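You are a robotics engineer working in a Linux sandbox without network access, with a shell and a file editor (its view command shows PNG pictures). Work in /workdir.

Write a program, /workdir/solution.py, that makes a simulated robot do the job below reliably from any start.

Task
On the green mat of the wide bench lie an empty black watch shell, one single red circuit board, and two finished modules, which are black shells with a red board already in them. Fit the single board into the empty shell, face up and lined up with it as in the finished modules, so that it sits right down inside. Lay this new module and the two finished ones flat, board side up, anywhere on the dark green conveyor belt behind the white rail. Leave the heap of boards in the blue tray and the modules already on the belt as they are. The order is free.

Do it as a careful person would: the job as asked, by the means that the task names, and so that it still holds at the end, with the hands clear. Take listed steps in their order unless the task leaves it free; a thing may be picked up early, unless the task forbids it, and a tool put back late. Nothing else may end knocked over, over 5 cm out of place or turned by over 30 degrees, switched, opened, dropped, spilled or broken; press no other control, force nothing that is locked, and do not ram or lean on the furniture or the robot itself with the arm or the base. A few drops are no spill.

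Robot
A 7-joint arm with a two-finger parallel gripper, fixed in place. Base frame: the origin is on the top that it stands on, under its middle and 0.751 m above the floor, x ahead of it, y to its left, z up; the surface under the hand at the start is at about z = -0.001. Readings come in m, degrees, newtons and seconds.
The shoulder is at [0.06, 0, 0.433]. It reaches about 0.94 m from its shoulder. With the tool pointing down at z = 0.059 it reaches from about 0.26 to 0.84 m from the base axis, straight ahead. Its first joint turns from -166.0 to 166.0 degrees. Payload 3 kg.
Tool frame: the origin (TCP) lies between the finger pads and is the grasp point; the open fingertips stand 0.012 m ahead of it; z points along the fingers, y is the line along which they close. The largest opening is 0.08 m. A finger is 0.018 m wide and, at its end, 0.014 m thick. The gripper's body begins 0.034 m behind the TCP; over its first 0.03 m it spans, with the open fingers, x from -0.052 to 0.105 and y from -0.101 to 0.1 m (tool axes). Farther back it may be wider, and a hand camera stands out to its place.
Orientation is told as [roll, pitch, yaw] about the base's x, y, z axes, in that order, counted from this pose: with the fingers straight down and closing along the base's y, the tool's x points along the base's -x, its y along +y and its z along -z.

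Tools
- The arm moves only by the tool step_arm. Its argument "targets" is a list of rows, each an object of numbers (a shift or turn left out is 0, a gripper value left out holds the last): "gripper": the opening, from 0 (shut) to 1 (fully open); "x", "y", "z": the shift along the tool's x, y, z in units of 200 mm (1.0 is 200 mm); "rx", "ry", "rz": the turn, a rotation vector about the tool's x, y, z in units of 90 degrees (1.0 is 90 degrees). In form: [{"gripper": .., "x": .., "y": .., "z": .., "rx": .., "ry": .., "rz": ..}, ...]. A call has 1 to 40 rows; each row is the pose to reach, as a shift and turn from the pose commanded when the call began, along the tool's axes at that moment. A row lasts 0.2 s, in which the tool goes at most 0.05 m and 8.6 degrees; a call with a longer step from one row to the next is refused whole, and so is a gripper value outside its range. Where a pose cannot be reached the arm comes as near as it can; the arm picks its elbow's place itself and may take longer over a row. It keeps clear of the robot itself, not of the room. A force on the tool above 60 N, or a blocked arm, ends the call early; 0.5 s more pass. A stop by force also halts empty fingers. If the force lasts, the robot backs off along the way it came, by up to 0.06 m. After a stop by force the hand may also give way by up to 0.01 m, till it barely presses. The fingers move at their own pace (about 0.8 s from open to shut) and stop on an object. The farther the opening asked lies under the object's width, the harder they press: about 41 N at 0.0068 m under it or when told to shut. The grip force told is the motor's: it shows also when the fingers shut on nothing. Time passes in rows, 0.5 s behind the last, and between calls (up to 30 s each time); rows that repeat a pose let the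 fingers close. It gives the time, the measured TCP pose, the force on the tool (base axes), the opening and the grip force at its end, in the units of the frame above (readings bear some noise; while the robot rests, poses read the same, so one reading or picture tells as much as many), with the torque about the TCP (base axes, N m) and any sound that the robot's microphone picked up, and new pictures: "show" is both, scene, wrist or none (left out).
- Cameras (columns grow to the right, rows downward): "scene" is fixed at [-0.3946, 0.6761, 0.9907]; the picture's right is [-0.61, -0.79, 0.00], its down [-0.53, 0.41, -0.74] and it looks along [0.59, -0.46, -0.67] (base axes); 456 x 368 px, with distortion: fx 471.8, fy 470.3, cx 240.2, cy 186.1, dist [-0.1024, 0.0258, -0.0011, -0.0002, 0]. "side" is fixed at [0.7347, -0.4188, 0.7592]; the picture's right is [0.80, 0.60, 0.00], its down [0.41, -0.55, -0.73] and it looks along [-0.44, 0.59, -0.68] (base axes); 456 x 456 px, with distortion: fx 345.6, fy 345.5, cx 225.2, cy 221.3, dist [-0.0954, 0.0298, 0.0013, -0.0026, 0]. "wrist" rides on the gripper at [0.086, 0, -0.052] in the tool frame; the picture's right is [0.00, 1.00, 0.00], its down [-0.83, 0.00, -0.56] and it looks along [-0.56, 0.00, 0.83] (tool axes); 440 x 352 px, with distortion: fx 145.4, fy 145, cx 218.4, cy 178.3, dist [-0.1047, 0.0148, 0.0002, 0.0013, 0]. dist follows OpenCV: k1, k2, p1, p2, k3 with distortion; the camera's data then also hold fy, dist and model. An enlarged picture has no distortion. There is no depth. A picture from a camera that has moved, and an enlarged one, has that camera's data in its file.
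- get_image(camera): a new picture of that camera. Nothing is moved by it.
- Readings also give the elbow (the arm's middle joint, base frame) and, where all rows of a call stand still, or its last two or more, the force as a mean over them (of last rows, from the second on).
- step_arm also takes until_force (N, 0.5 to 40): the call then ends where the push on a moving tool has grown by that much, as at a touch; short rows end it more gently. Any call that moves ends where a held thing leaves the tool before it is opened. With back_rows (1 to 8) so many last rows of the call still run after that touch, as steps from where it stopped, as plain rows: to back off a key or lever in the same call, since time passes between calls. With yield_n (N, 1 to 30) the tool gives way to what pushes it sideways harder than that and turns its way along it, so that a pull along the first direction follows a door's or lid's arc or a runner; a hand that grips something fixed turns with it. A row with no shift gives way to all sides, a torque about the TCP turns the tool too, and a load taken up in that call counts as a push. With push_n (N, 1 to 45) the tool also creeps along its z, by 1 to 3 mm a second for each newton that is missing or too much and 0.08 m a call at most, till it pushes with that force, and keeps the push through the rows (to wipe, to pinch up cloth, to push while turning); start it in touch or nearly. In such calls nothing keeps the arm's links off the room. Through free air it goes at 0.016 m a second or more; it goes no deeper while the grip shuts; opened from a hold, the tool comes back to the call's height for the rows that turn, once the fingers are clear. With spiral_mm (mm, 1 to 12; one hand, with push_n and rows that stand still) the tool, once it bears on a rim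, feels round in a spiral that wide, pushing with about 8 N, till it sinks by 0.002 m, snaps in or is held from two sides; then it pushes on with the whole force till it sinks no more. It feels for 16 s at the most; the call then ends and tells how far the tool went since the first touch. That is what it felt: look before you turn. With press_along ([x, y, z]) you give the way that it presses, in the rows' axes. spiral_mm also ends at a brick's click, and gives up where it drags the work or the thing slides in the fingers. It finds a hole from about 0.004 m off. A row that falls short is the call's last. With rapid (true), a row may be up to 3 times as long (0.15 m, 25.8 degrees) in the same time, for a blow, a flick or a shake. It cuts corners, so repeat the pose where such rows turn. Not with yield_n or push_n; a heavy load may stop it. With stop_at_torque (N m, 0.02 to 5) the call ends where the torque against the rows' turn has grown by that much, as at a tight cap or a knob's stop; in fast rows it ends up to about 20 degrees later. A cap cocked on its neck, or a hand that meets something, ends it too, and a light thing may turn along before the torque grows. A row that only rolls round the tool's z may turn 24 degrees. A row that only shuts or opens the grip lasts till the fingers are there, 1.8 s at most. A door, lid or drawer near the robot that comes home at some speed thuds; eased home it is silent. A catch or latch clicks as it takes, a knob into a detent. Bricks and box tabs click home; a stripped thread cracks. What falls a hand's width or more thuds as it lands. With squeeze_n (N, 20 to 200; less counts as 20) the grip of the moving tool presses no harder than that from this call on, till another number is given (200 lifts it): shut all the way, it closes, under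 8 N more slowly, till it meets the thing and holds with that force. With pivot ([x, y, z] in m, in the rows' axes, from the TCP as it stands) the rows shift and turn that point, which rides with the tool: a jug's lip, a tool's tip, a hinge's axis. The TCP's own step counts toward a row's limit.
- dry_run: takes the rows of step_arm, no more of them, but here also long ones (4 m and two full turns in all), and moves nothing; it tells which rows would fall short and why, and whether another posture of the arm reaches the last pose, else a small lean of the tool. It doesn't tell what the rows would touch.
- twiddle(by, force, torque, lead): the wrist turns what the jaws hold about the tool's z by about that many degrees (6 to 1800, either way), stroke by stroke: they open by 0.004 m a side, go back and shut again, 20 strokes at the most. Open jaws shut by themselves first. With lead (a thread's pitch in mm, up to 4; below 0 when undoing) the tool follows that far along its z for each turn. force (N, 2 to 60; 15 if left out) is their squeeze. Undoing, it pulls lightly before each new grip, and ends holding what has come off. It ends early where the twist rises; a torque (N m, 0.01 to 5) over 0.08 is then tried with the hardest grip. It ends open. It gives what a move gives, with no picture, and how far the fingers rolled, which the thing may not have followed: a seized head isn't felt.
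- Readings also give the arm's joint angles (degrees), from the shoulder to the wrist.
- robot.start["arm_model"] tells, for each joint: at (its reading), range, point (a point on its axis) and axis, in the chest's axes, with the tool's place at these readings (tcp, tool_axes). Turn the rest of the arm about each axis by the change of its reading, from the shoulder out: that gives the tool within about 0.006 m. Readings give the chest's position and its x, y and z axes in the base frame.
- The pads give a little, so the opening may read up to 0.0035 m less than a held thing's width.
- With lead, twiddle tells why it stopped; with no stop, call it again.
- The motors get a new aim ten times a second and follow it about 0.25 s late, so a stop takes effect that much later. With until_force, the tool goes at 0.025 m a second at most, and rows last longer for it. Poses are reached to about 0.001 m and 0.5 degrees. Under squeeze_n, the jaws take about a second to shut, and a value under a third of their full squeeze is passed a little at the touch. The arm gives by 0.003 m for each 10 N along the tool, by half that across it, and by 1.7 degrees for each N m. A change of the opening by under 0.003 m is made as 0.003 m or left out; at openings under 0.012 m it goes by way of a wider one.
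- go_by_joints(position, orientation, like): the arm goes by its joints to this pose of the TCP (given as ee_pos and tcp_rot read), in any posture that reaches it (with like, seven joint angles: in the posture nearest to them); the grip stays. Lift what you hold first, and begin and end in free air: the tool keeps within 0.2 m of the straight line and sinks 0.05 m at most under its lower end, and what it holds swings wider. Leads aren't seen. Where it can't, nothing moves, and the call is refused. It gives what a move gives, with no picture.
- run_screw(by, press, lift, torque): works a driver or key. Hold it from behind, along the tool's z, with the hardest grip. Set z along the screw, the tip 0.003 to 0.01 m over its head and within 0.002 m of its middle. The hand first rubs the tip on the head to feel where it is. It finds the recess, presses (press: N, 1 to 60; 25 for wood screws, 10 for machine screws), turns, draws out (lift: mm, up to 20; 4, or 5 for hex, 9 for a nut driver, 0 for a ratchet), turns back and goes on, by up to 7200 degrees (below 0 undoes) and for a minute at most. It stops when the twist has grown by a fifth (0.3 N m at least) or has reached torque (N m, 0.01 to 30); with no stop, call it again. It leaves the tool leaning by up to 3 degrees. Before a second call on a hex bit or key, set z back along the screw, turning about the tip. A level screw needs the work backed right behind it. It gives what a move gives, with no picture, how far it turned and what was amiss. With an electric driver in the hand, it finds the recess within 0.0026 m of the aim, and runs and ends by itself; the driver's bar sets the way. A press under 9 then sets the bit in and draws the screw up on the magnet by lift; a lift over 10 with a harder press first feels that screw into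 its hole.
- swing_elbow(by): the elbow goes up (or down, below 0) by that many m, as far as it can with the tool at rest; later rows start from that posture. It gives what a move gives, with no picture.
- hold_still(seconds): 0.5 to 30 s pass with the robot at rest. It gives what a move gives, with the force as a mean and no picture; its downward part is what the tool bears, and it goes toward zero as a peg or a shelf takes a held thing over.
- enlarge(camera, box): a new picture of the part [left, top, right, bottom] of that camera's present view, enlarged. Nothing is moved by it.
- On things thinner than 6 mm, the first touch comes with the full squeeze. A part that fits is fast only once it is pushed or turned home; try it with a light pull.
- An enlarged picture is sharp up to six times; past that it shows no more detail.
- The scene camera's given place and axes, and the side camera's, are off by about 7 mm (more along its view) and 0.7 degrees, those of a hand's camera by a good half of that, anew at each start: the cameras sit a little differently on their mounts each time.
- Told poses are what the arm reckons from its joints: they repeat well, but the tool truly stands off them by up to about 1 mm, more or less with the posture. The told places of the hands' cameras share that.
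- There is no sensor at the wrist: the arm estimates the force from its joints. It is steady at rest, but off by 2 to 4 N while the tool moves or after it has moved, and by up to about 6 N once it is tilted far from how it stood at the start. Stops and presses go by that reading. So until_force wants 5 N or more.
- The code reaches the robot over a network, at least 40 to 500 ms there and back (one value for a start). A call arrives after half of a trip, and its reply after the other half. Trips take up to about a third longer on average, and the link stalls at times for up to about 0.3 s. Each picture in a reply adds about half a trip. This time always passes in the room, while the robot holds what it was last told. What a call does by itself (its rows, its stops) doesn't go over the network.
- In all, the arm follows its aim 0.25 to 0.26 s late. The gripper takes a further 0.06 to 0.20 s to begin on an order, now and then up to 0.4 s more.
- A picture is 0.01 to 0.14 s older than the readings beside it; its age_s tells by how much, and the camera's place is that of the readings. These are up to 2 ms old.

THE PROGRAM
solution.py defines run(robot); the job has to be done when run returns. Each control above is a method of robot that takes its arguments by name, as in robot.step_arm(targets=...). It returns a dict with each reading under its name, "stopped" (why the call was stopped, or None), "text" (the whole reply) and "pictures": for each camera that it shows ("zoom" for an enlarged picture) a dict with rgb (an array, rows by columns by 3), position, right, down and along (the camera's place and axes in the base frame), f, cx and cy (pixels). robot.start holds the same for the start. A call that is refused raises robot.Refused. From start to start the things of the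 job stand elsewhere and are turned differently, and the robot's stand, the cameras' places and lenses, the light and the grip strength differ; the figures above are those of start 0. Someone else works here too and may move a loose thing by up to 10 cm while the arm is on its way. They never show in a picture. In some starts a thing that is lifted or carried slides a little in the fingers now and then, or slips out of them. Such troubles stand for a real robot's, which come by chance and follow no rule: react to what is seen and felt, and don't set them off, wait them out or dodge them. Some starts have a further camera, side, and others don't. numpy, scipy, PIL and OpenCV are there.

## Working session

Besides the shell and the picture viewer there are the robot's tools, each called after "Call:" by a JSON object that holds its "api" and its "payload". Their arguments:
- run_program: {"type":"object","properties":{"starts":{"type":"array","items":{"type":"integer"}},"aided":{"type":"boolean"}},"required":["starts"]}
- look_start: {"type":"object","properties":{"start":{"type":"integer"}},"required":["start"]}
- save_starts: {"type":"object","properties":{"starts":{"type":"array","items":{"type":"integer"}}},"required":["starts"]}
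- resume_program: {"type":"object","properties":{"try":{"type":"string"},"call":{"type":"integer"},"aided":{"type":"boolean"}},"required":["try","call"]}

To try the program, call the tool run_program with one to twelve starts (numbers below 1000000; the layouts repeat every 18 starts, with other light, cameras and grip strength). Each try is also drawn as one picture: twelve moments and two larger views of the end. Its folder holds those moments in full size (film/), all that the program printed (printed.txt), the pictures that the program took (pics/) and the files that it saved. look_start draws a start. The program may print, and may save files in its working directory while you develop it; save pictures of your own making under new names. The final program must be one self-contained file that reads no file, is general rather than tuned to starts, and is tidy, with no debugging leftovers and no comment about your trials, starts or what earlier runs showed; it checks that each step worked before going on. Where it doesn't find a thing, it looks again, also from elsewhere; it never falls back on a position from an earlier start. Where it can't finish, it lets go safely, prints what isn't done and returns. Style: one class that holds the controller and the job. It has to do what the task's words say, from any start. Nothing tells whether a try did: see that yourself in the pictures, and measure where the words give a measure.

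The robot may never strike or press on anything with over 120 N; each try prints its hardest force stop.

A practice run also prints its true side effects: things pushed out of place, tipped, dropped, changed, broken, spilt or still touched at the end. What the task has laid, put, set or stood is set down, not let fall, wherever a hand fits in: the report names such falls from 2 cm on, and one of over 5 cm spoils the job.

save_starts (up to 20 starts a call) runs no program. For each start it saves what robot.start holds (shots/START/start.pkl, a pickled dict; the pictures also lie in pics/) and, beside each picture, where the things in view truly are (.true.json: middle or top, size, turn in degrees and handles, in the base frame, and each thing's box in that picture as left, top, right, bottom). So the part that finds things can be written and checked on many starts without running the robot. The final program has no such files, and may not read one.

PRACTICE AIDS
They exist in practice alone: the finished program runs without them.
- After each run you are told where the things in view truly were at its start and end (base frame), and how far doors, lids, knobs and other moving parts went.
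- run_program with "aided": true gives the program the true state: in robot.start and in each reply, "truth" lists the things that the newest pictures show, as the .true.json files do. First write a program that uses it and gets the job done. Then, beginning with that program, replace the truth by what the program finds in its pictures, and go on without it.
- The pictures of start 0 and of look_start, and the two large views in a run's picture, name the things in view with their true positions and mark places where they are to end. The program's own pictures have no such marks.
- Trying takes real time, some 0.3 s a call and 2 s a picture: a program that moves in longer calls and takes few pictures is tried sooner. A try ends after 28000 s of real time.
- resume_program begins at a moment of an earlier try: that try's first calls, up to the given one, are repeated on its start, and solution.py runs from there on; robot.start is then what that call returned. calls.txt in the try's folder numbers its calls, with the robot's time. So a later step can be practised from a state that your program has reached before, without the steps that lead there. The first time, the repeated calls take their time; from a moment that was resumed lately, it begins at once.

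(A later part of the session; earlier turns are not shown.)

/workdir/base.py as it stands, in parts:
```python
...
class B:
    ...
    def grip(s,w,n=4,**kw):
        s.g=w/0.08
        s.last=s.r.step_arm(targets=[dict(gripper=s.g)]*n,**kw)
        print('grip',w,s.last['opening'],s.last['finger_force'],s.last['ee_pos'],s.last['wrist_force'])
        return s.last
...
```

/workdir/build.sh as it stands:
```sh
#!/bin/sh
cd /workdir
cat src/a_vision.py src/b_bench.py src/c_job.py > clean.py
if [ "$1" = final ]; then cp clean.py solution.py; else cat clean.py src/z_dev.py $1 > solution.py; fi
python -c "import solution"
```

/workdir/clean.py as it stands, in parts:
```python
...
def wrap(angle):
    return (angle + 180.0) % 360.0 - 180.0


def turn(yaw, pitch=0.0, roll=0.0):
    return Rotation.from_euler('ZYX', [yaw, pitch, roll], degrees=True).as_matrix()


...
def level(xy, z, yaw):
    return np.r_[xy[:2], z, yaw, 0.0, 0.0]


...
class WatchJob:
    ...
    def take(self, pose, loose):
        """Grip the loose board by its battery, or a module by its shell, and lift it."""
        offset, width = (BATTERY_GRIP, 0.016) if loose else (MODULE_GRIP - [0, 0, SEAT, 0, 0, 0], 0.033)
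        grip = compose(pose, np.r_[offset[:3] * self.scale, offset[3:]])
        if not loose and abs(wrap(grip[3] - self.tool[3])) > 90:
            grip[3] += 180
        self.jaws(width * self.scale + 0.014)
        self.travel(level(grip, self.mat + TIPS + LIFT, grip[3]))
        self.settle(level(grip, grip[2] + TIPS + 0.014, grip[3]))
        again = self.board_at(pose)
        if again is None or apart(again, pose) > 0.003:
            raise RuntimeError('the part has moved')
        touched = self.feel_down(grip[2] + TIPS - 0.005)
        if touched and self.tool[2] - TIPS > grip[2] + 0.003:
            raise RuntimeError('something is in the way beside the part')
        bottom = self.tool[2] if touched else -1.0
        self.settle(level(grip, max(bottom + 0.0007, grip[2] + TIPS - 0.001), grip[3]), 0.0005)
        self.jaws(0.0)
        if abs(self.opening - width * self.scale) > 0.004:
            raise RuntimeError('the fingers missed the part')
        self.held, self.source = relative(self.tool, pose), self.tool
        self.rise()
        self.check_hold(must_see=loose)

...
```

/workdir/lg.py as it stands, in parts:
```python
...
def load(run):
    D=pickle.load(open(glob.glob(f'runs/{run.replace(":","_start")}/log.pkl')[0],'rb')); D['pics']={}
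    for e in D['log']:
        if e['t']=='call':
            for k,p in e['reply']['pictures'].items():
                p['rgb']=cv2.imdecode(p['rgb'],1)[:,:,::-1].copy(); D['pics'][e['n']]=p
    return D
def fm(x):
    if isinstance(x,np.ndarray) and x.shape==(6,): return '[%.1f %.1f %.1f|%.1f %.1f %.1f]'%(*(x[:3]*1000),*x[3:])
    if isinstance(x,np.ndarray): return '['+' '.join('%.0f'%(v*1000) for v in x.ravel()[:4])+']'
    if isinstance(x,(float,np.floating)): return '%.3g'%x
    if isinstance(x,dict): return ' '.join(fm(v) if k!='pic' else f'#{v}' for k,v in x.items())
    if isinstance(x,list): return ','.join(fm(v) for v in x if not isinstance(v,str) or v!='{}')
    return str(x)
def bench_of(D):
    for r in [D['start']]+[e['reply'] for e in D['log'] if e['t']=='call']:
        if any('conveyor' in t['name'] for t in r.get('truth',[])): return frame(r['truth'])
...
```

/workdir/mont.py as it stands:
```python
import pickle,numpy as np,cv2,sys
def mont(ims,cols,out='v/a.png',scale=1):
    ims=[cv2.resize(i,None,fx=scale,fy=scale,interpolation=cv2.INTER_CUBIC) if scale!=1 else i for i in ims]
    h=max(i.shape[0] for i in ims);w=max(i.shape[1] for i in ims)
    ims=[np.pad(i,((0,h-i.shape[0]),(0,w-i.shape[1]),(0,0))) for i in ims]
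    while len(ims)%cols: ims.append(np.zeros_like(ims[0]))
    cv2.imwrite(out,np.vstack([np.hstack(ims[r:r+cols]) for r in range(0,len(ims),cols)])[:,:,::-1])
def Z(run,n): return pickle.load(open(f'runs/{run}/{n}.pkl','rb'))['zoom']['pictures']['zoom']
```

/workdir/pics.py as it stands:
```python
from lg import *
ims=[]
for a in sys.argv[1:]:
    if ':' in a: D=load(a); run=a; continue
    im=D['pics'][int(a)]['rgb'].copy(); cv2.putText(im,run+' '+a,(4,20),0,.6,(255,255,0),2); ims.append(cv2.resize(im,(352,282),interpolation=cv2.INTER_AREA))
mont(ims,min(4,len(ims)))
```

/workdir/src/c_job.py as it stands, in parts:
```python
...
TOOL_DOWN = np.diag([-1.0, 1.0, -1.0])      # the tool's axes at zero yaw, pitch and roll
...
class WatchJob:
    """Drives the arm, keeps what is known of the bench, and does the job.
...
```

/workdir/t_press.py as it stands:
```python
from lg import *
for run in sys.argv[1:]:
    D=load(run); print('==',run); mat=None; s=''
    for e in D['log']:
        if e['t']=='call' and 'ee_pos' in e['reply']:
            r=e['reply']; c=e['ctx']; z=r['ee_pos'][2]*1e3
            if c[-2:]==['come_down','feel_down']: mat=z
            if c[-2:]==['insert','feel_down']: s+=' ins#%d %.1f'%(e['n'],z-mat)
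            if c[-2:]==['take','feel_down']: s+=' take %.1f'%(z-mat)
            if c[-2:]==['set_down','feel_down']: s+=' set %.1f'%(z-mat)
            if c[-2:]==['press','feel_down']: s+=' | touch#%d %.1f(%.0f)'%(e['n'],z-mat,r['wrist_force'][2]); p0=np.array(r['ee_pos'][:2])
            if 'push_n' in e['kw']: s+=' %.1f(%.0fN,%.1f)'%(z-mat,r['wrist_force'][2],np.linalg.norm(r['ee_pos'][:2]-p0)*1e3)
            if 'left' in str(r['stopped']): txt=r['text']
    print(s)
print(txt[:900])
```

View /workdir/v/a.png

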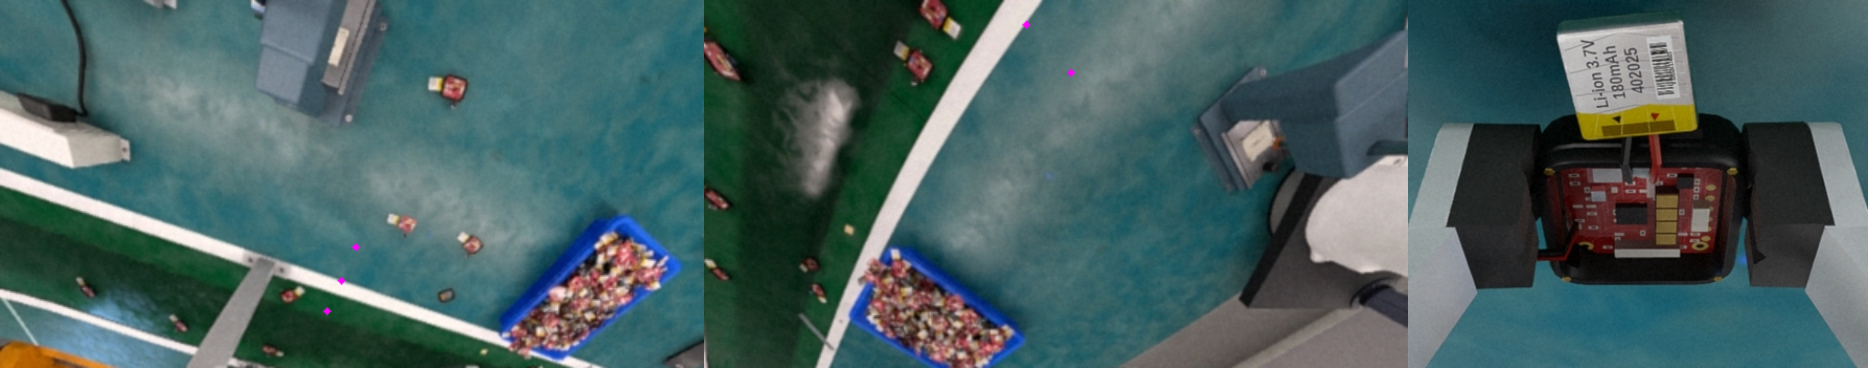

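```bash
cd /workdir && cat > t_slide.py <<'E'
from lg import *
import os
from clean import wrap
for d in sorted(sum((glob.glob(f'runs/{r}_*') for r in sys.argv[1:]),[])):
    run=os.path.basename(d).replace('_start',':'); D=pickle.load(open(d+'/log.pkl','rb')); prev=None; n=0; s=''; takes=0; F=[]
    for e in D['log']:
        n=e.get('n',n)
        if e['t']=='fn' and e['name']=='check_hold' and e['state']['held'] is not None:
            h=e['state']['held']
            if 'take' in e['ctx']: takes+=1
            elif prev is not None:
                dd=np.r_[h[:3]-prev[:3],wrap(h[3:]-prev[3:])]
                if np.linalg.norm(dd[:3])>.0009 or np.abs(dd[3:]).max()>2.5: s+=f' #{n} slide{fm(dd)}'
            prev=h
        if e['t']=='call' and 'ee_pos' in e['reply']:
            r=e['reply']
            if 'left' in str(r['stopped']): s+=f' #{n} SLIP({"mod" if o>.02 else "brd"},{e["ctx"][-1]})'
            o=r['opening']
            if r['finger_force']>5 and o>.01: F.append(r['finger_force'])
    print(run,takes,'F%.0f'%np.median(F or [0]),s)
E
python t_slide.py 008 009 010
```

```text
008:0 10 F32  #118 SLIP(mod,travel) #153 slide[-0.4 -0.4 -2.5|0.1 -2.2 0.0] #174 SLIP(mod,travel) #337 SLIP(mod,travel)
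009:0 5 F32  #96 SLIP(mod,travel) #174 slide[-0.1 0.1 -2.4|0.2 -1.9 -0.0]
009:1 5 F29  #78 SLIP(mod,rise) #104 SLIP(mod,travel) #168 slide[-0.0 -0.2 -1.9|0.6 -1.8 -0.3]
009:12 5 F31  #42 slide[0.5 -0.5 0.6|-0.3 -0.5 -1.6]
009:2 5 F35  #43 SLIP(brd,travel) #86 slide[-0.2 0.3 3.3|0.1 4.5 -0.4] #180 slide[0.3 0.2 -1.1|0.0 -0.3 -0.1] #219 slide[-0.1 0.1 -3.3|-0.1 -2.8 -0.3]
009:3 5 F36  #41 SLIP(brd,travel) #180 SLIP(mod,rise) #202 SLIP(mod,rise)
009:5 7 F30  #97 slide[-0.5 -0.1 0.8|-0.0 -0.5 -0.5] #101 slide[0.5 0.1 -1.0|0.0 0.2 0.0] #427 slide[0.1 -0.3 0.9|0.1 0.2 -0.4]
010:10 4 F25  #60 slide[0.8 0.0 0.6|0.1 1.1 0.7]
010:11 5 F23  #50 slide[0.4 0.1 -2.7|-0.6 -3.6 0.4] #96 slide[-0.6 -0.1 -1.6|0.1 -1.5 0.1] #142 SLIP(mod,travel)
010:13 4 F32  #46 slide[-1.4 0.3 0.4|-0.1 0.6 0.1] #51 slide[1.2 -0.3 -0.5|0.2 -0.6 0.2] #117 slide[-0.7 -0.1 0.6|-0.1 -0.3 -0.4] #143 slide[-0.9 0.1 -3.4|-0.2 -3.5 -0.1]
010:14 4 F32  #55 slide[0.7 0.1 -0.6|0.2 -0.6 0.6]
010:15 6 F32  #45 SLIP(brd,travel) #72 slide[0.9 0.1 0.4|-0.1 -0.5 0.5] #83 slide[0.3 0.7 0.7|-0.5 0.9 0.4] #160 SLIP(mod,travel) #186 slide[-0.9 0.4 0.9|-0.1 -0.1 -0.1]
010:16 4 F33 
010:17 4 F35 
010:4 2 F34 
010:6 4 F28  #96 slide[-0.8 0.4 1.5|-0.3 -2.0 -0.9] #116 slide[-1.7 0.3 1.5|-0.5 -0.1 0.4]
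010:7 5 F31  #43 slide[0.5 0.5 -1.2|-0.3 -2.4 1.3] #104 slide[-0.9 -0.1 -0.4|0.2 -0.0 -0.1] #125 SLIP(mod,travel)
010:8 4 F21  #117 slide[-0.7 -0.4 0.8|0.0 -0.4 0.3]
010:9 0 F0 
```

```bash
cd /workdir && python - <<'E'
from lg import *
D=load('010:11')
rows=[e['kw']['targets'] for e in D['log'] if e['t']=='call' and e['n']==165][0]
open('solution.py','w').write(f'''
import numpy as np
rows={rows!r}
def run(robot):
    def say(r): print(r['time'],r['ee_pos'],r['opening'],r['finger_force'],r['stopped'],[(t['name'][:5],t['centre'],t.get('tilt')) for t in r['truth'] if 'cured' in t['name'] or 'bonded' in t['name']])
    say(robot.step_arm(targets=rows[:3],show='both'))
    d={{k:(rows[4][k]-rows[3][k])/2 for k in rows[0]}}
    for i in range(5): say(robot.step_arm(targets=[d],until_force=10,show='both'))
''')
E
```

```text
(no output)
```

Call:
{"api": "resume_program", "payload": {"try": "010_start11", "call": 164, "aided": true}}

```text
start 11: the program ran to its end; ended at 244 s after 6 calls; force stops 0; side effects: none; picture: runs/011_start11/film.png
truly, at the start (base frame, m): wet-glued red circuit board middle [0.53, -0.055, 0.0], turned -131.0 degrees; work shell top [0.74, 0.014, -0.001], turned 95.0 degrees; black watch shell middle [0.74, 0.014, 0.0], turned 95.0 degrees; green conveyor belt middle [0.862, -0.264, -0.044], turned -131.0 degrees; wet-glued watch module middle [0.622, 0.085, 0.0], turned -145.0 degrees; cured watch module middle [0.334, 0.081, 0.0], turned -119.0 degrees; black hard case middle [0.547, -0.456, 0.402], turned -166.0 degrees; lid of the hard case middle [0.548, -0.456, 0.414], turned to -0.0 degrees (shut 0.0, open 150.0); black phone middle [0.631, -0.371, 0.402], turned 45.0 degrees; black door fob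 middle [0.545, -0.466, 0.42], turned -156.0 degrees; press lever middle [0.227, -0.139, 0.257], turned to -0.0 degrees (shut 0.0, open 88.0); black watch module middle [0.69, -0.304, 0.402], turned -53.0 degrees; fitted red circuit board middle [0.682, -0.233, 0.404], turned -144.0 degrees; fitted red circuit board middle [0.683, -0.286, 0.422], turned -113.0 degrees; black watch module middle [0.695, -0.325, 0.419], turned 49.0 degrees; black watch module middle [0.696, -0.276, 0.42], turned -113.0 degrees
truly, at the end (base frame, m): wet-glued red circuit board middle [0.795, -0.169, -0.002], turned -42.0 degrees; work shell top [0.78, -0.166, -0.005], turned -42.0 degrees; black watch shell middle [0.78, -0.166, -0.004], turned -42.0 degrees; green conveyor belt middle [0.862, -0.264, -0.044], turned -131.0 degrees; wet-glued watch module middle [0.747, -0.23, -0.004], turned 138.0 degrees; cured watch module middle [0.615, -0.214, 0.0], turned 139.0 degrees; bonded red circuit board middle [0.6, -0.211, 0.002], turned 139.0 degrees; wet-glued red circuit board middle [0.732, -0.227, -0.002], turned 138.0 degrees; fitted red circuit board middle [0.607, -0.337, -0.002], turned 97.0 degrees; black watch module middle [0.616, -0.349, -0.004], turned 97.0 degrees; black watch module middle [0.772, -0.499, -0.004], turned 45.0 degrees; fitted red circuit board middle [0.787, -0.495, -0.002], turned 45.0 degrees; fitted red circuit board middle [0.682, -0.233, 0.404], turned -144.0 degrees; black watch module middle [0.697, -0.231, 0.402], turned -144.0 degrees; black watch module middle [0.69, -0.304, 0.402], turned -53.0 degrees; fitted red circuit board middle [0.716, -0.26, 0.409], turned -173.0 degrees
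truly, parts that move: lid of the hard case turns from 0 (shut) to 150 (open) degrees: -0 at the start, -0 to -0 on the way, -0 at the end; press lever turns from 0 (shut) to 88 (open) degrees: -0 at the start, -0 to -0 on the way, -0 at the end; ram of the press slides from 0 (shut) to 41 (open) mm: 0 at the start, 0 to 0 on the way, 0 at the end; slide table of the press slides from 0 (shut) to 75 (open) mm: 0 at the start, 0 to 0 on the way, 0 at the end; probe clamp of the tester turns from 0 (shut) to 105 (open) degrees: 95.1 at the start, 95.1 to 95.1 on the way, 95.1 at the end
237.1 [0.5928, -0.1952, 0.0327] 0.0319 23.0 None [('cured', [0.6, -0.201, 0.025], 0), ('bonde', [0.585, -0.198, 0.027], 0)]
238.3 [0.6015, -0.2019, 0.0324] 0.0319 23.1 None [('cured', [0.608, -0.208, 0.025], 0), ('bonde', [0.593, -0.205, 0.027], 0)]
239.8 [0.6105, -0.2102, 0.0319] 0.0 14.7 stopped in row 1: the held thing left the tool; the commanded pose is now the measured one [('cured', [0.615, -0.214, 0.0], 0), ('bonde', [0.6, -0.211, 0.002], 0)]
241.0 [0.6184, -0.2182, 0.031] 0.0 15.5 None [('cured', [0.615, -0.214, 0.0], 0), ('bonde', [0.6, -0.211, 0.002], 0)]
242.2 [0.628, -0.2257, 0.0316] 0.0 15.2 None [('cured', [0.615, -0.214, 0.0], 0), ('bonde', [0.6, -0.211, 0.002], 0)]
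243.4 [0.6365, -0.2331, 0.0304] 0.0 15.3 None [('cured', [0.615, -0.214, 0.0], 0), ('bonde', [0.6, -0.211, 0.002], 0)]
```

```bash
cd /workdir && ./build.sh; python lg.py 010:4 35 41 | cut -c1-110;  python lg.py 010:17 | grep -B1 'take.*way\|deliver.*way\|complete.*way' | cut -c1-110 | head -4; python t_press.py 010:8 010:17 2>/dev/null; python t_fit.py 010:9 24 26 93
```

```text
35 t55 step complete/take  [442.7 188.3 32.9|-31.6 0.1 0.0] o30.0 F [0 2 0] q357 [-5 54 15]   
   36 board_at  -> [417.1 207.7 5.3|321.6 -1.3 0.8] 
37 t58 step take/feel_down {'until_force': 5} [443.0 188.5 12.9|-31.5 0.1 0.0] o30.0 F [-1  1  1] q357 [-2 55 
38 t59 step complete/take  [443.3 187.8 17.1|-31.6 0.1 0.0] o30.0 F [-1  0 -1] q357 [-3 55 13]   
39 t60 step complete/take  [443.0 188.9 17.0|-31.5 0.1 0.0] o30.0 F [ 0  0 -1] q357 [-3 55 13]   
40 t61 step complete/take  [442.7 188.5 17.0|-31.2 -0.3 -0.1] o30.0 F [ 0  1 -1] q357 [-3 55 13]   
41 t63 step take/jaws  [442.7 188.5 17.0|-31.2 -0.3 -0.1] o0.0 F [ 0  1 -1] q357 [-3 55 13]   
   41 complete  -> raised the fingers missed the part 
   41 work  -> raised the fingers missed the part 
   135 board_at  -> [215.9 249.0 1.4|278.4 0.2 0.6] 
   136 deliver  -> raised something is in the way beside the part 
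--
   162 board_at  -> [213.1 247.9 1.4|280.0 0.2 0.7] 
== 010:8
 take -0.3 ins#56 4.1 | touch#71 6.4(1) 6.3(22N,0.9) 6.3(31N,1.6) 5.9(43N,2.8) take 7.5 take 0.1 set -3.9 take 0.1 set -3.2 take 0.0 set -4.1
== 010:17
 take -0.2 ins#57 6.2 | touch#71 7.5(3) 7.1(22N,1.3) 7.3(33N,2.2) 6.1(44N,3.0) take -0.1 set -2.8 take -0.3 set -4.2 take 4.4 take 4.2 take 3.7 take 3.8 take 3.9 take 3.6 take -0.2 set -4.3
```

View /workdir/v/a.png

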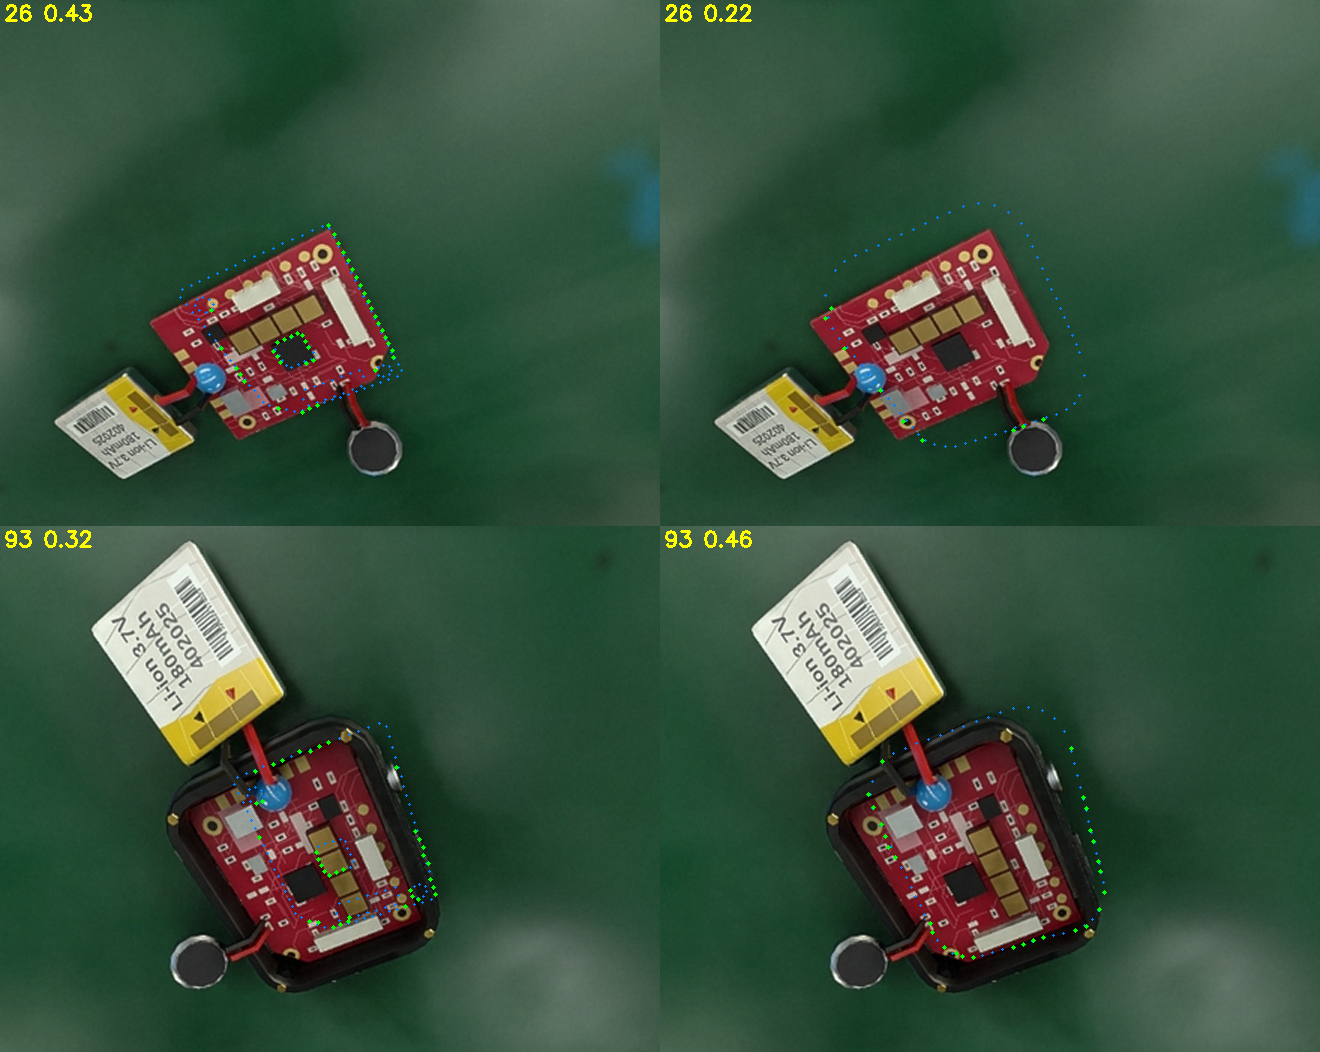

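```bash
cd /workdir && python - <<'E'
from lg import *
import os
s=''
for d in sorted(glob.glob('runs/009_*')+glob.glob('runs/010_*')):
    D=pickle.load(open(d+'/log.pkl','rb')); z=bench_of(D)[3]
    e=[e for e in D['log'] if e['t']=='call' and e['ctx'][-2:]==['come_down','feel_down']][0]
    s+=' %s:%.1f'%(d.split('start')[1],(e['reply']['ee_pos'][2]-z-.004)*1e3)
print(s)
E
python lg.py 010:9 20 24 search,fit x | cut -c1-150; python lg.py 010:17 132 138 | cut -c1-125; python lg.py 010:17 162 163 | cut -c1-125;  python lg.py 010:17 100 330 take x | cut -c1-100; python pics.py 010:17 135 162 010:8 86
```

```text
 0:12.5 1:12.0 12:12.5 2:12.0 3:12.4 5:12.5 10:12.3 11:12.2 13:11.6 14:12.3 15:13.3 16:11.6 17:12.4 4:17.2 6:13.5 7:12.2 8:12.4 9:13.1
   21 search #21,EMPTY_SHELL,[319 -382 2],0.018,1 -> 0.398,[324.0 -383.0 2.4|180.0 0.0 0.0] 
   21 search #21,BOARD,[319 -382 -4],0.018,1 -> 0.334,[330.0 -385.0 -3.6|184.0 0.0 0.0] 
   21 search #21,SHELL,[330 -385 1],0.003,1,184 -> 0.337,[330.0 -386.0 0.8|184.0 0.0 0.0] 
   21 fit #21,BOARD,[330.0 -385.0 -3.6|184.0 0.0 0.0],1,0.004,0.004,0.004,6,4,4 -> [332.7 -384.1 1.5|182.7 12.4 4.3],0.532 
   21 search #21,SHELL,[332 -384 5],0.006,1,[-189330 -186330 -183330 -180330] -> 0.567,[326.9 -380.8 5.3|-177.3 0.0 0.0] 
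   21 fit #21,SHELL,[331.9 -383.8 5.3|-177.3 12.4 4.3],1,0.003,0.003,0.0005,5,0. -> [331.5 -384.1 5.4|-183.7 12.5 4.3],0.361 
   21 fit #21,SHELL,[326.9 -380.8 5.3|-177.3 0.0 0.0],1,0.003,0.003,0.0005,5,0.3 -> [326.1 -379.2 5.3|-173.4 -0.0 -0.0],0.18 
   23 search #23,EMPTY_SHELL,[333 -384 2],0.018,1 -> 0.39,[332.7 -384.1 2.4|180.0 0.0 0.0] 
   23 search #23,BOARD,[333 -384 -4],0.018,1 -> 0.317,[327.7 -385.1 -3.6|180.0 0.0 0.0] 
   23 search #23,SHELL,[328 -385 1],0.003,1,180 -> 0.474,[330.7 -384.1 0.8|180.0 0.0 0.0] 
   23 fit #23,BOARD,[327.7 -385.1 -3.6|180.0 0.0 0.0],1,0.004,0.004,0.004,6,4,4 -> [327.4 -385.2 -6.7|180.5 6.3 3.1],0.356 
   23 search #23,SHELL,[327 -385 -3],0.006,1,[-191534 -188534 -185534 -182534] -> 0.651,[330.0 -384.0 -2.7|-182.5 0.0 0.0] 
   23 fit #23,SHELL,[327.0 -385.0 -2.7|-179.5 6.3 3.1],1,0.003,0.003,0.0005,5,0. -> [328.9 -384.6 -2.0|-182.1 6.1 3.0],0.581 
   23 fit #23,SHELL,[330.0 -384.0 -2.7|-182.5 0.0 0.0],1,0.003,0.003,0.0005,5,0. -> [329.4 -384.2 -2.0|-185.9 -0.1 -0.1],0.484 
132 t212 step deliver/take  [213.6 249.5 34.9|99.1 0.1 0.0] o46.6 F [ 1 -1  1] q357 [ 28  50 -88]   
133 t213 step deliver/take  [213.6 249.5 34.9|99.1 0.1 0.0] o46.6 F [ 1 -1  0] q357 [ 28  50 -88]   
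134 t214 step deliver/take  [213.7 249.5 34.9|99.1 0.1 0.0] o46.6 F [ 1 -1  1] q357 [ 28  50 -88]   
   135 board_at  -> [215.9 249.0 1.4|278.4 0.2 0.6] 
136 t218 step take/feel_down {'until_force': 5} [213.5 249.5 13.8|99.1 0.1 0.0] o46.6 F [ 3 -2  1] q357 [ 27  47 -87]  stoppe
   136 deliver  -> raised something is in the way beside the part 
   136 work  -> raised something is in the way beside the part 
137 t219 step release/jaws  [213.5 249.5 13.7|99.1 0.1 0.0] o57.0 F [ 2 -2  1] q357 [ 27  47 -87]   
138 t220 step release/rise  [213.9 249.5 30.9|99.1 0.1 0.0] o57.0 F [ 2 -1  0] q357 [ 28  49 -87]   
   162 board_at  -> [213.1 247.9 1.4|280.0 0.2 0.7] 
163 t260 step take/feel_down {'until_force': 5} [211.3 250.7 13.6|100.1 0.1 -0.2] o47.0 F [ 1 -1  1] q357 [  0   1 -42]  stop
   163 deliver  -> raised something is in the way beside the part 
   163 work  -> raised something is in the way beside the part 
   112 take [441.7 428.4 1.9|252.4 0.7 0.6] -> None 
   136 take [215.7 248.8 1.6|278.5 0.9 0.4] -> raised something is in the way beside the part 
   136 deliver module [215.7 248.8 1.6|278.5 0.9 0.4] -> raised something is in the way beside the p
   136 work 0 -> raised something is in the way beside the part 
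   163 take [213.0 247.6 1.6|280.0 0.9 0.6] -> raised something is in the way beside the part 
   163 deliver module [213.0 247.6 1.6|280.0 0.9 0.6] -> raised something is in the way beside the p
   163 work 0 -> raised something is in the way beside the part 
   196 take [210.5 246.8 1.7|281.5 1.0 0.4] -> raised something is in the way beside the part 
   196 deliver module [210.5 246.8 1.7|281.5 1.0 0.4] -> raised something is in the way beside the p
   196 work 1 -> raised something is in the way beside the part 
   220 take [206.7 245.1 1.7|282.9 0.8 0.7] -> raised something is in the way beside the part 
   220 deliver module [206.7 245.1 1.7|282.9 0.8 0.7] -> raised something is in the way beside the p
   220 work 1 -> raised something is in the way beside the part 
   244 take [202.5 243.5 1.5|284.8 0.9 0.5] -> raised something is in the way beside the part 
   244 deliver module [202.5 243.5 1.5|284.8 0.9 0.5] -> raised something is in the way beside the p
   244 work 2 -> raised something is in the way beside the part 
   268 take [199.1 242.3 1.7|285.9 0.9 0.6] -> raised something is in the way beside the part 
   268 deliver module [199.1 242.3 1.7|285.9 0.9 0.6] -> raised something is in the way beside the p
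   268 work 2 -> raised something is in the way beside the part 
   304 take [195.4 240.3 1.6|288.7 0.9 0.8] -> None 
```

View /workdir/v/a.png

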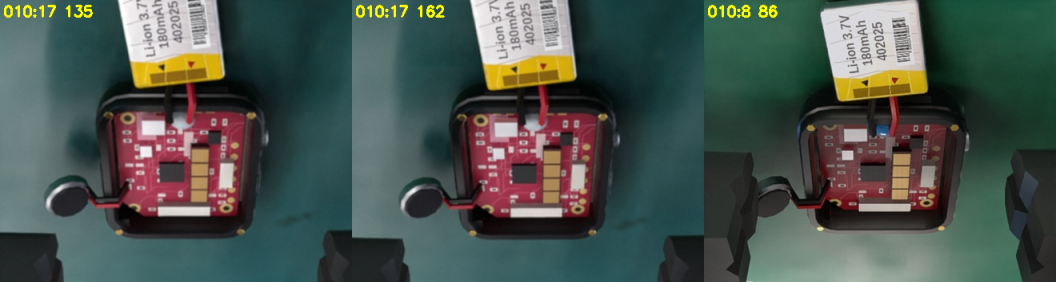

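```bash
cd /workdir && python - <<'E'
from lg import *
import collections,re
C=collections.Counter()
for d in sorted(glob.glob('runs/009_*')+glob.glob('runs/010_*')):
    D=pickle.load(open(d+'/log.pkl','rb'))
    for e in D['log']:
        if e['t']=='call' and 'ee_pos' in e['reply']:
            L=e['reply']['text'].split('chest axes')[1].split('\n')[1:]
            for l in L:
                if l and not l.startswith(('stopped in','heard')): C[(d[5:],re.sub(r'[-\d.]+','#',l)[:230]) if 'push_n' not in e['kw'] else ('push',re.sub(r'[-\d.]+','#',l)[:130])]+=1
            if 'snap' in e['reply']['text']: keys=list(e['reply']); h=e['reply'].get('heard'); C['snap',e['ctx'][-2],e['ctx'][-1],e['kw'].get('push_n')]+=1
for k,v in C.items(): print(v,k)
print(keys,h)
E
cat > extra.py <<'E'


def run(robot):
    job = WatchJob(robot)
    def dry(pose):
        axes = turn(*job.tool[3:]) @ TOOL_DOWN; rows=[]
        for p in np.linspace(job.tool,pose,5)[1:]:
            spin = Rotation.from_matrix(axes.T @ turn(*p[3:]) @ TOOL_DOWN).as_rotvec(degrees=True)
            rows.append(dict(zip(('x', 'y', 'z', 'rx', 'ry', 'rz'), map(float, np.r_[(p[:3] - job.tool[:3]) @ axes / 0.2, spin / 90]))))
        return robot.dry_run(targets=rows)
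    r=dry(level([.217,.239],.012,99)); print(list(r),r['stopped'],r['text'])
    ok=dry(level([.4,.1],.012,20))['text']; print(ok)
    for b in (0,30,60,80):
        s=f'{b}:'
        for y in (0,45,90,135,180):
            lo,hi=.17,.41
            for _ in range(4):
                m=(lo+hi)/2
                if 'short' in dry(level(job.shoulder[:2]+m*turn(b)[:2,0],.012,b+y))['text'].replace(ok,''): lo=m
                else: hi=m
            s+=' %.3f'%hi
        print(s)
E
./build.sh extra.py
```

```text
6 ('snap', 'seat', 'press', 22)
4 ('snap', 'complete', 'press', 45)
17 ('010_start11', 'stops so far: #, the hardest at # N')
1 ('snap', 'complete', 'press', 33)
3 ('snap', 'complete', 'press', 22)
2 ('snap', 'insert', 'feel_down', None)
['stopped', 'text', 'time', 'ee_pos', 'tcp_rot', 'wrist_force', 'moment', 'opening', 'finger_force', 'joint angles', 'elbow', "joints allow a turn about the tool's z of", 'chest position', 'chest axes', 'heard', 'stopped in row 6', 'truth', 'pictures'] snap
```

Call:
{"api": "resume_program", "payload": {"try": "010_start17", "call": 20}}

```text
start 17: the program ran to its end; ended at 66 s after 82 calls; force stops 0; side effects: none; picture: runs/012_start17/film.png
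truly, at the start (base frame, m): wet-glued red circuit board middle [0.455, 0.261, 0.001], turned -93.0 degrees; work shell top [0.575, 0.417, 0.001], turned 1.0 degrees; black watch shell middle [0.575, 0.417, 0.002], turned 1.0 degrees; green conveyor belt middle [0.845, 0.301, -0.042], turned -93.0 degrees; wet-glued watch module middle [0.442, 0.429, 0.002], turned -107.0 degrees; cured watch module middle [0.216, 0.249, 0.002], turned -81.0 degrees; bonded red circuit board middle [0.225, 0.237, 0.004], turned -81.0 degrees; wet-glued red circuit board middle [0.445, 0.414, 0.004], turned -107.0 degrees; heaped red circuit board middle [0.341, 0.652, 0.064], turned -111.0 degrees; heaped red circuit board middle [0.326, 0.657, 0.049], turned -102.0 degrees; heaped red circuit board middle [0.345, 0.676, 0.075], turned -42.0 degrees; heaped red circuit board middle [0.344, 0.667, 0.075], turned -34.0 degrees; heaped red circuit board middle [0.316, 0.681, 0.069], turned -79.0 degrees; heaped red circuit board middle [0.418, 0.644, 0.082], turned -36.0 degrees; heaped red circuit board middle [0.323, 0.675, 0.047], turned -157.0 degrees; heaped red circuit board middle [0.416, 0.659, 0.086], turned 69.0 degrees
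truly, at the end (base frame, m): wet-glued red circuit board middle [0.455, 0.261, 0.001], turned -93.0 degrees; work shell top [0.575, 0.417, 0.001], turned 1.0 degrees; black watch shell middle [0.575, 0.417, 0.002], turned 1.0 degrees; green conveyor belt middle [0.845, 0.301, -0.042], turned -93.0 degrees; wet-glued watch module middle [0.442, 0.429, 0.002], turned -107.0 degrees; cured watch module middle [0.216, 0.249, 0.002], turned -81.0 degrees; wet-glued red circuit board middle [0.445, 0.414, 0.004], turned -107.0 degrees; bonded red circuit board middle [0.225, 0.237, 0.004], turned -81.0 degrees; fitted red circuit board middle [0.688, 0.087, 0.0], turned 135.0 degrees; slide table of the press middle [0.22, 0.048, 0.02], slid to 0.0 (shut 0.0, open 0.075); black watch module middle [0.702, 0.082, -0.002], turned 135.0 degrees; ram of the press middle [0.232, 0.047, 0.153], slid to 0.0 (shut 0.0, open 0.041); press lever middle [0.267, 0.009, 0.259], turned to -0.0 degrees (shut 0.0, open 88.0); heaped red circuit board middle [0.509, 0.65, 0.068], turned -151.0 degrees; heaped red circuit board middle [0.418, 0.644, 0.082], turned -36.0 degrees; heaped red circuit board middle [0.467, 0.655, 0.071], turned 10.0 degrees
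truly, parts that move: press lever turns from 0 (shut) to 88 (open) degrees: -0 at the start, -0 to -0 on the way, -0 at the end; ram of the press slides from 0 (shut) to 41 (open) mm: 0 at the start, 0 to 0 on the way, 0 at the end; slide table of the press slides from 0 (shut) to 75 (open) mm: 0 at the start, 0 to 0 on the way, 0 at the end
['stopped', 'text', 'would fall short', 'pictures'] None would fall short: row 4 (row 4: the arm would meet the robot's body; short by 0.008 m and 41.0 degrees; no clear posture reaches the last pose from here; it does with the tool turned by [-15.0, -2.0, 0.0] degrees about the base axes)
every row is in reach
0: 0.200 0.185 0.200 0.185 0.185
30: 0.230 0.215 0.215 0.410 0.185
60: 0.305 0.410 0.305 0.410 0.260
80: 0.350 0.410 0.410 0.410 0.305
```

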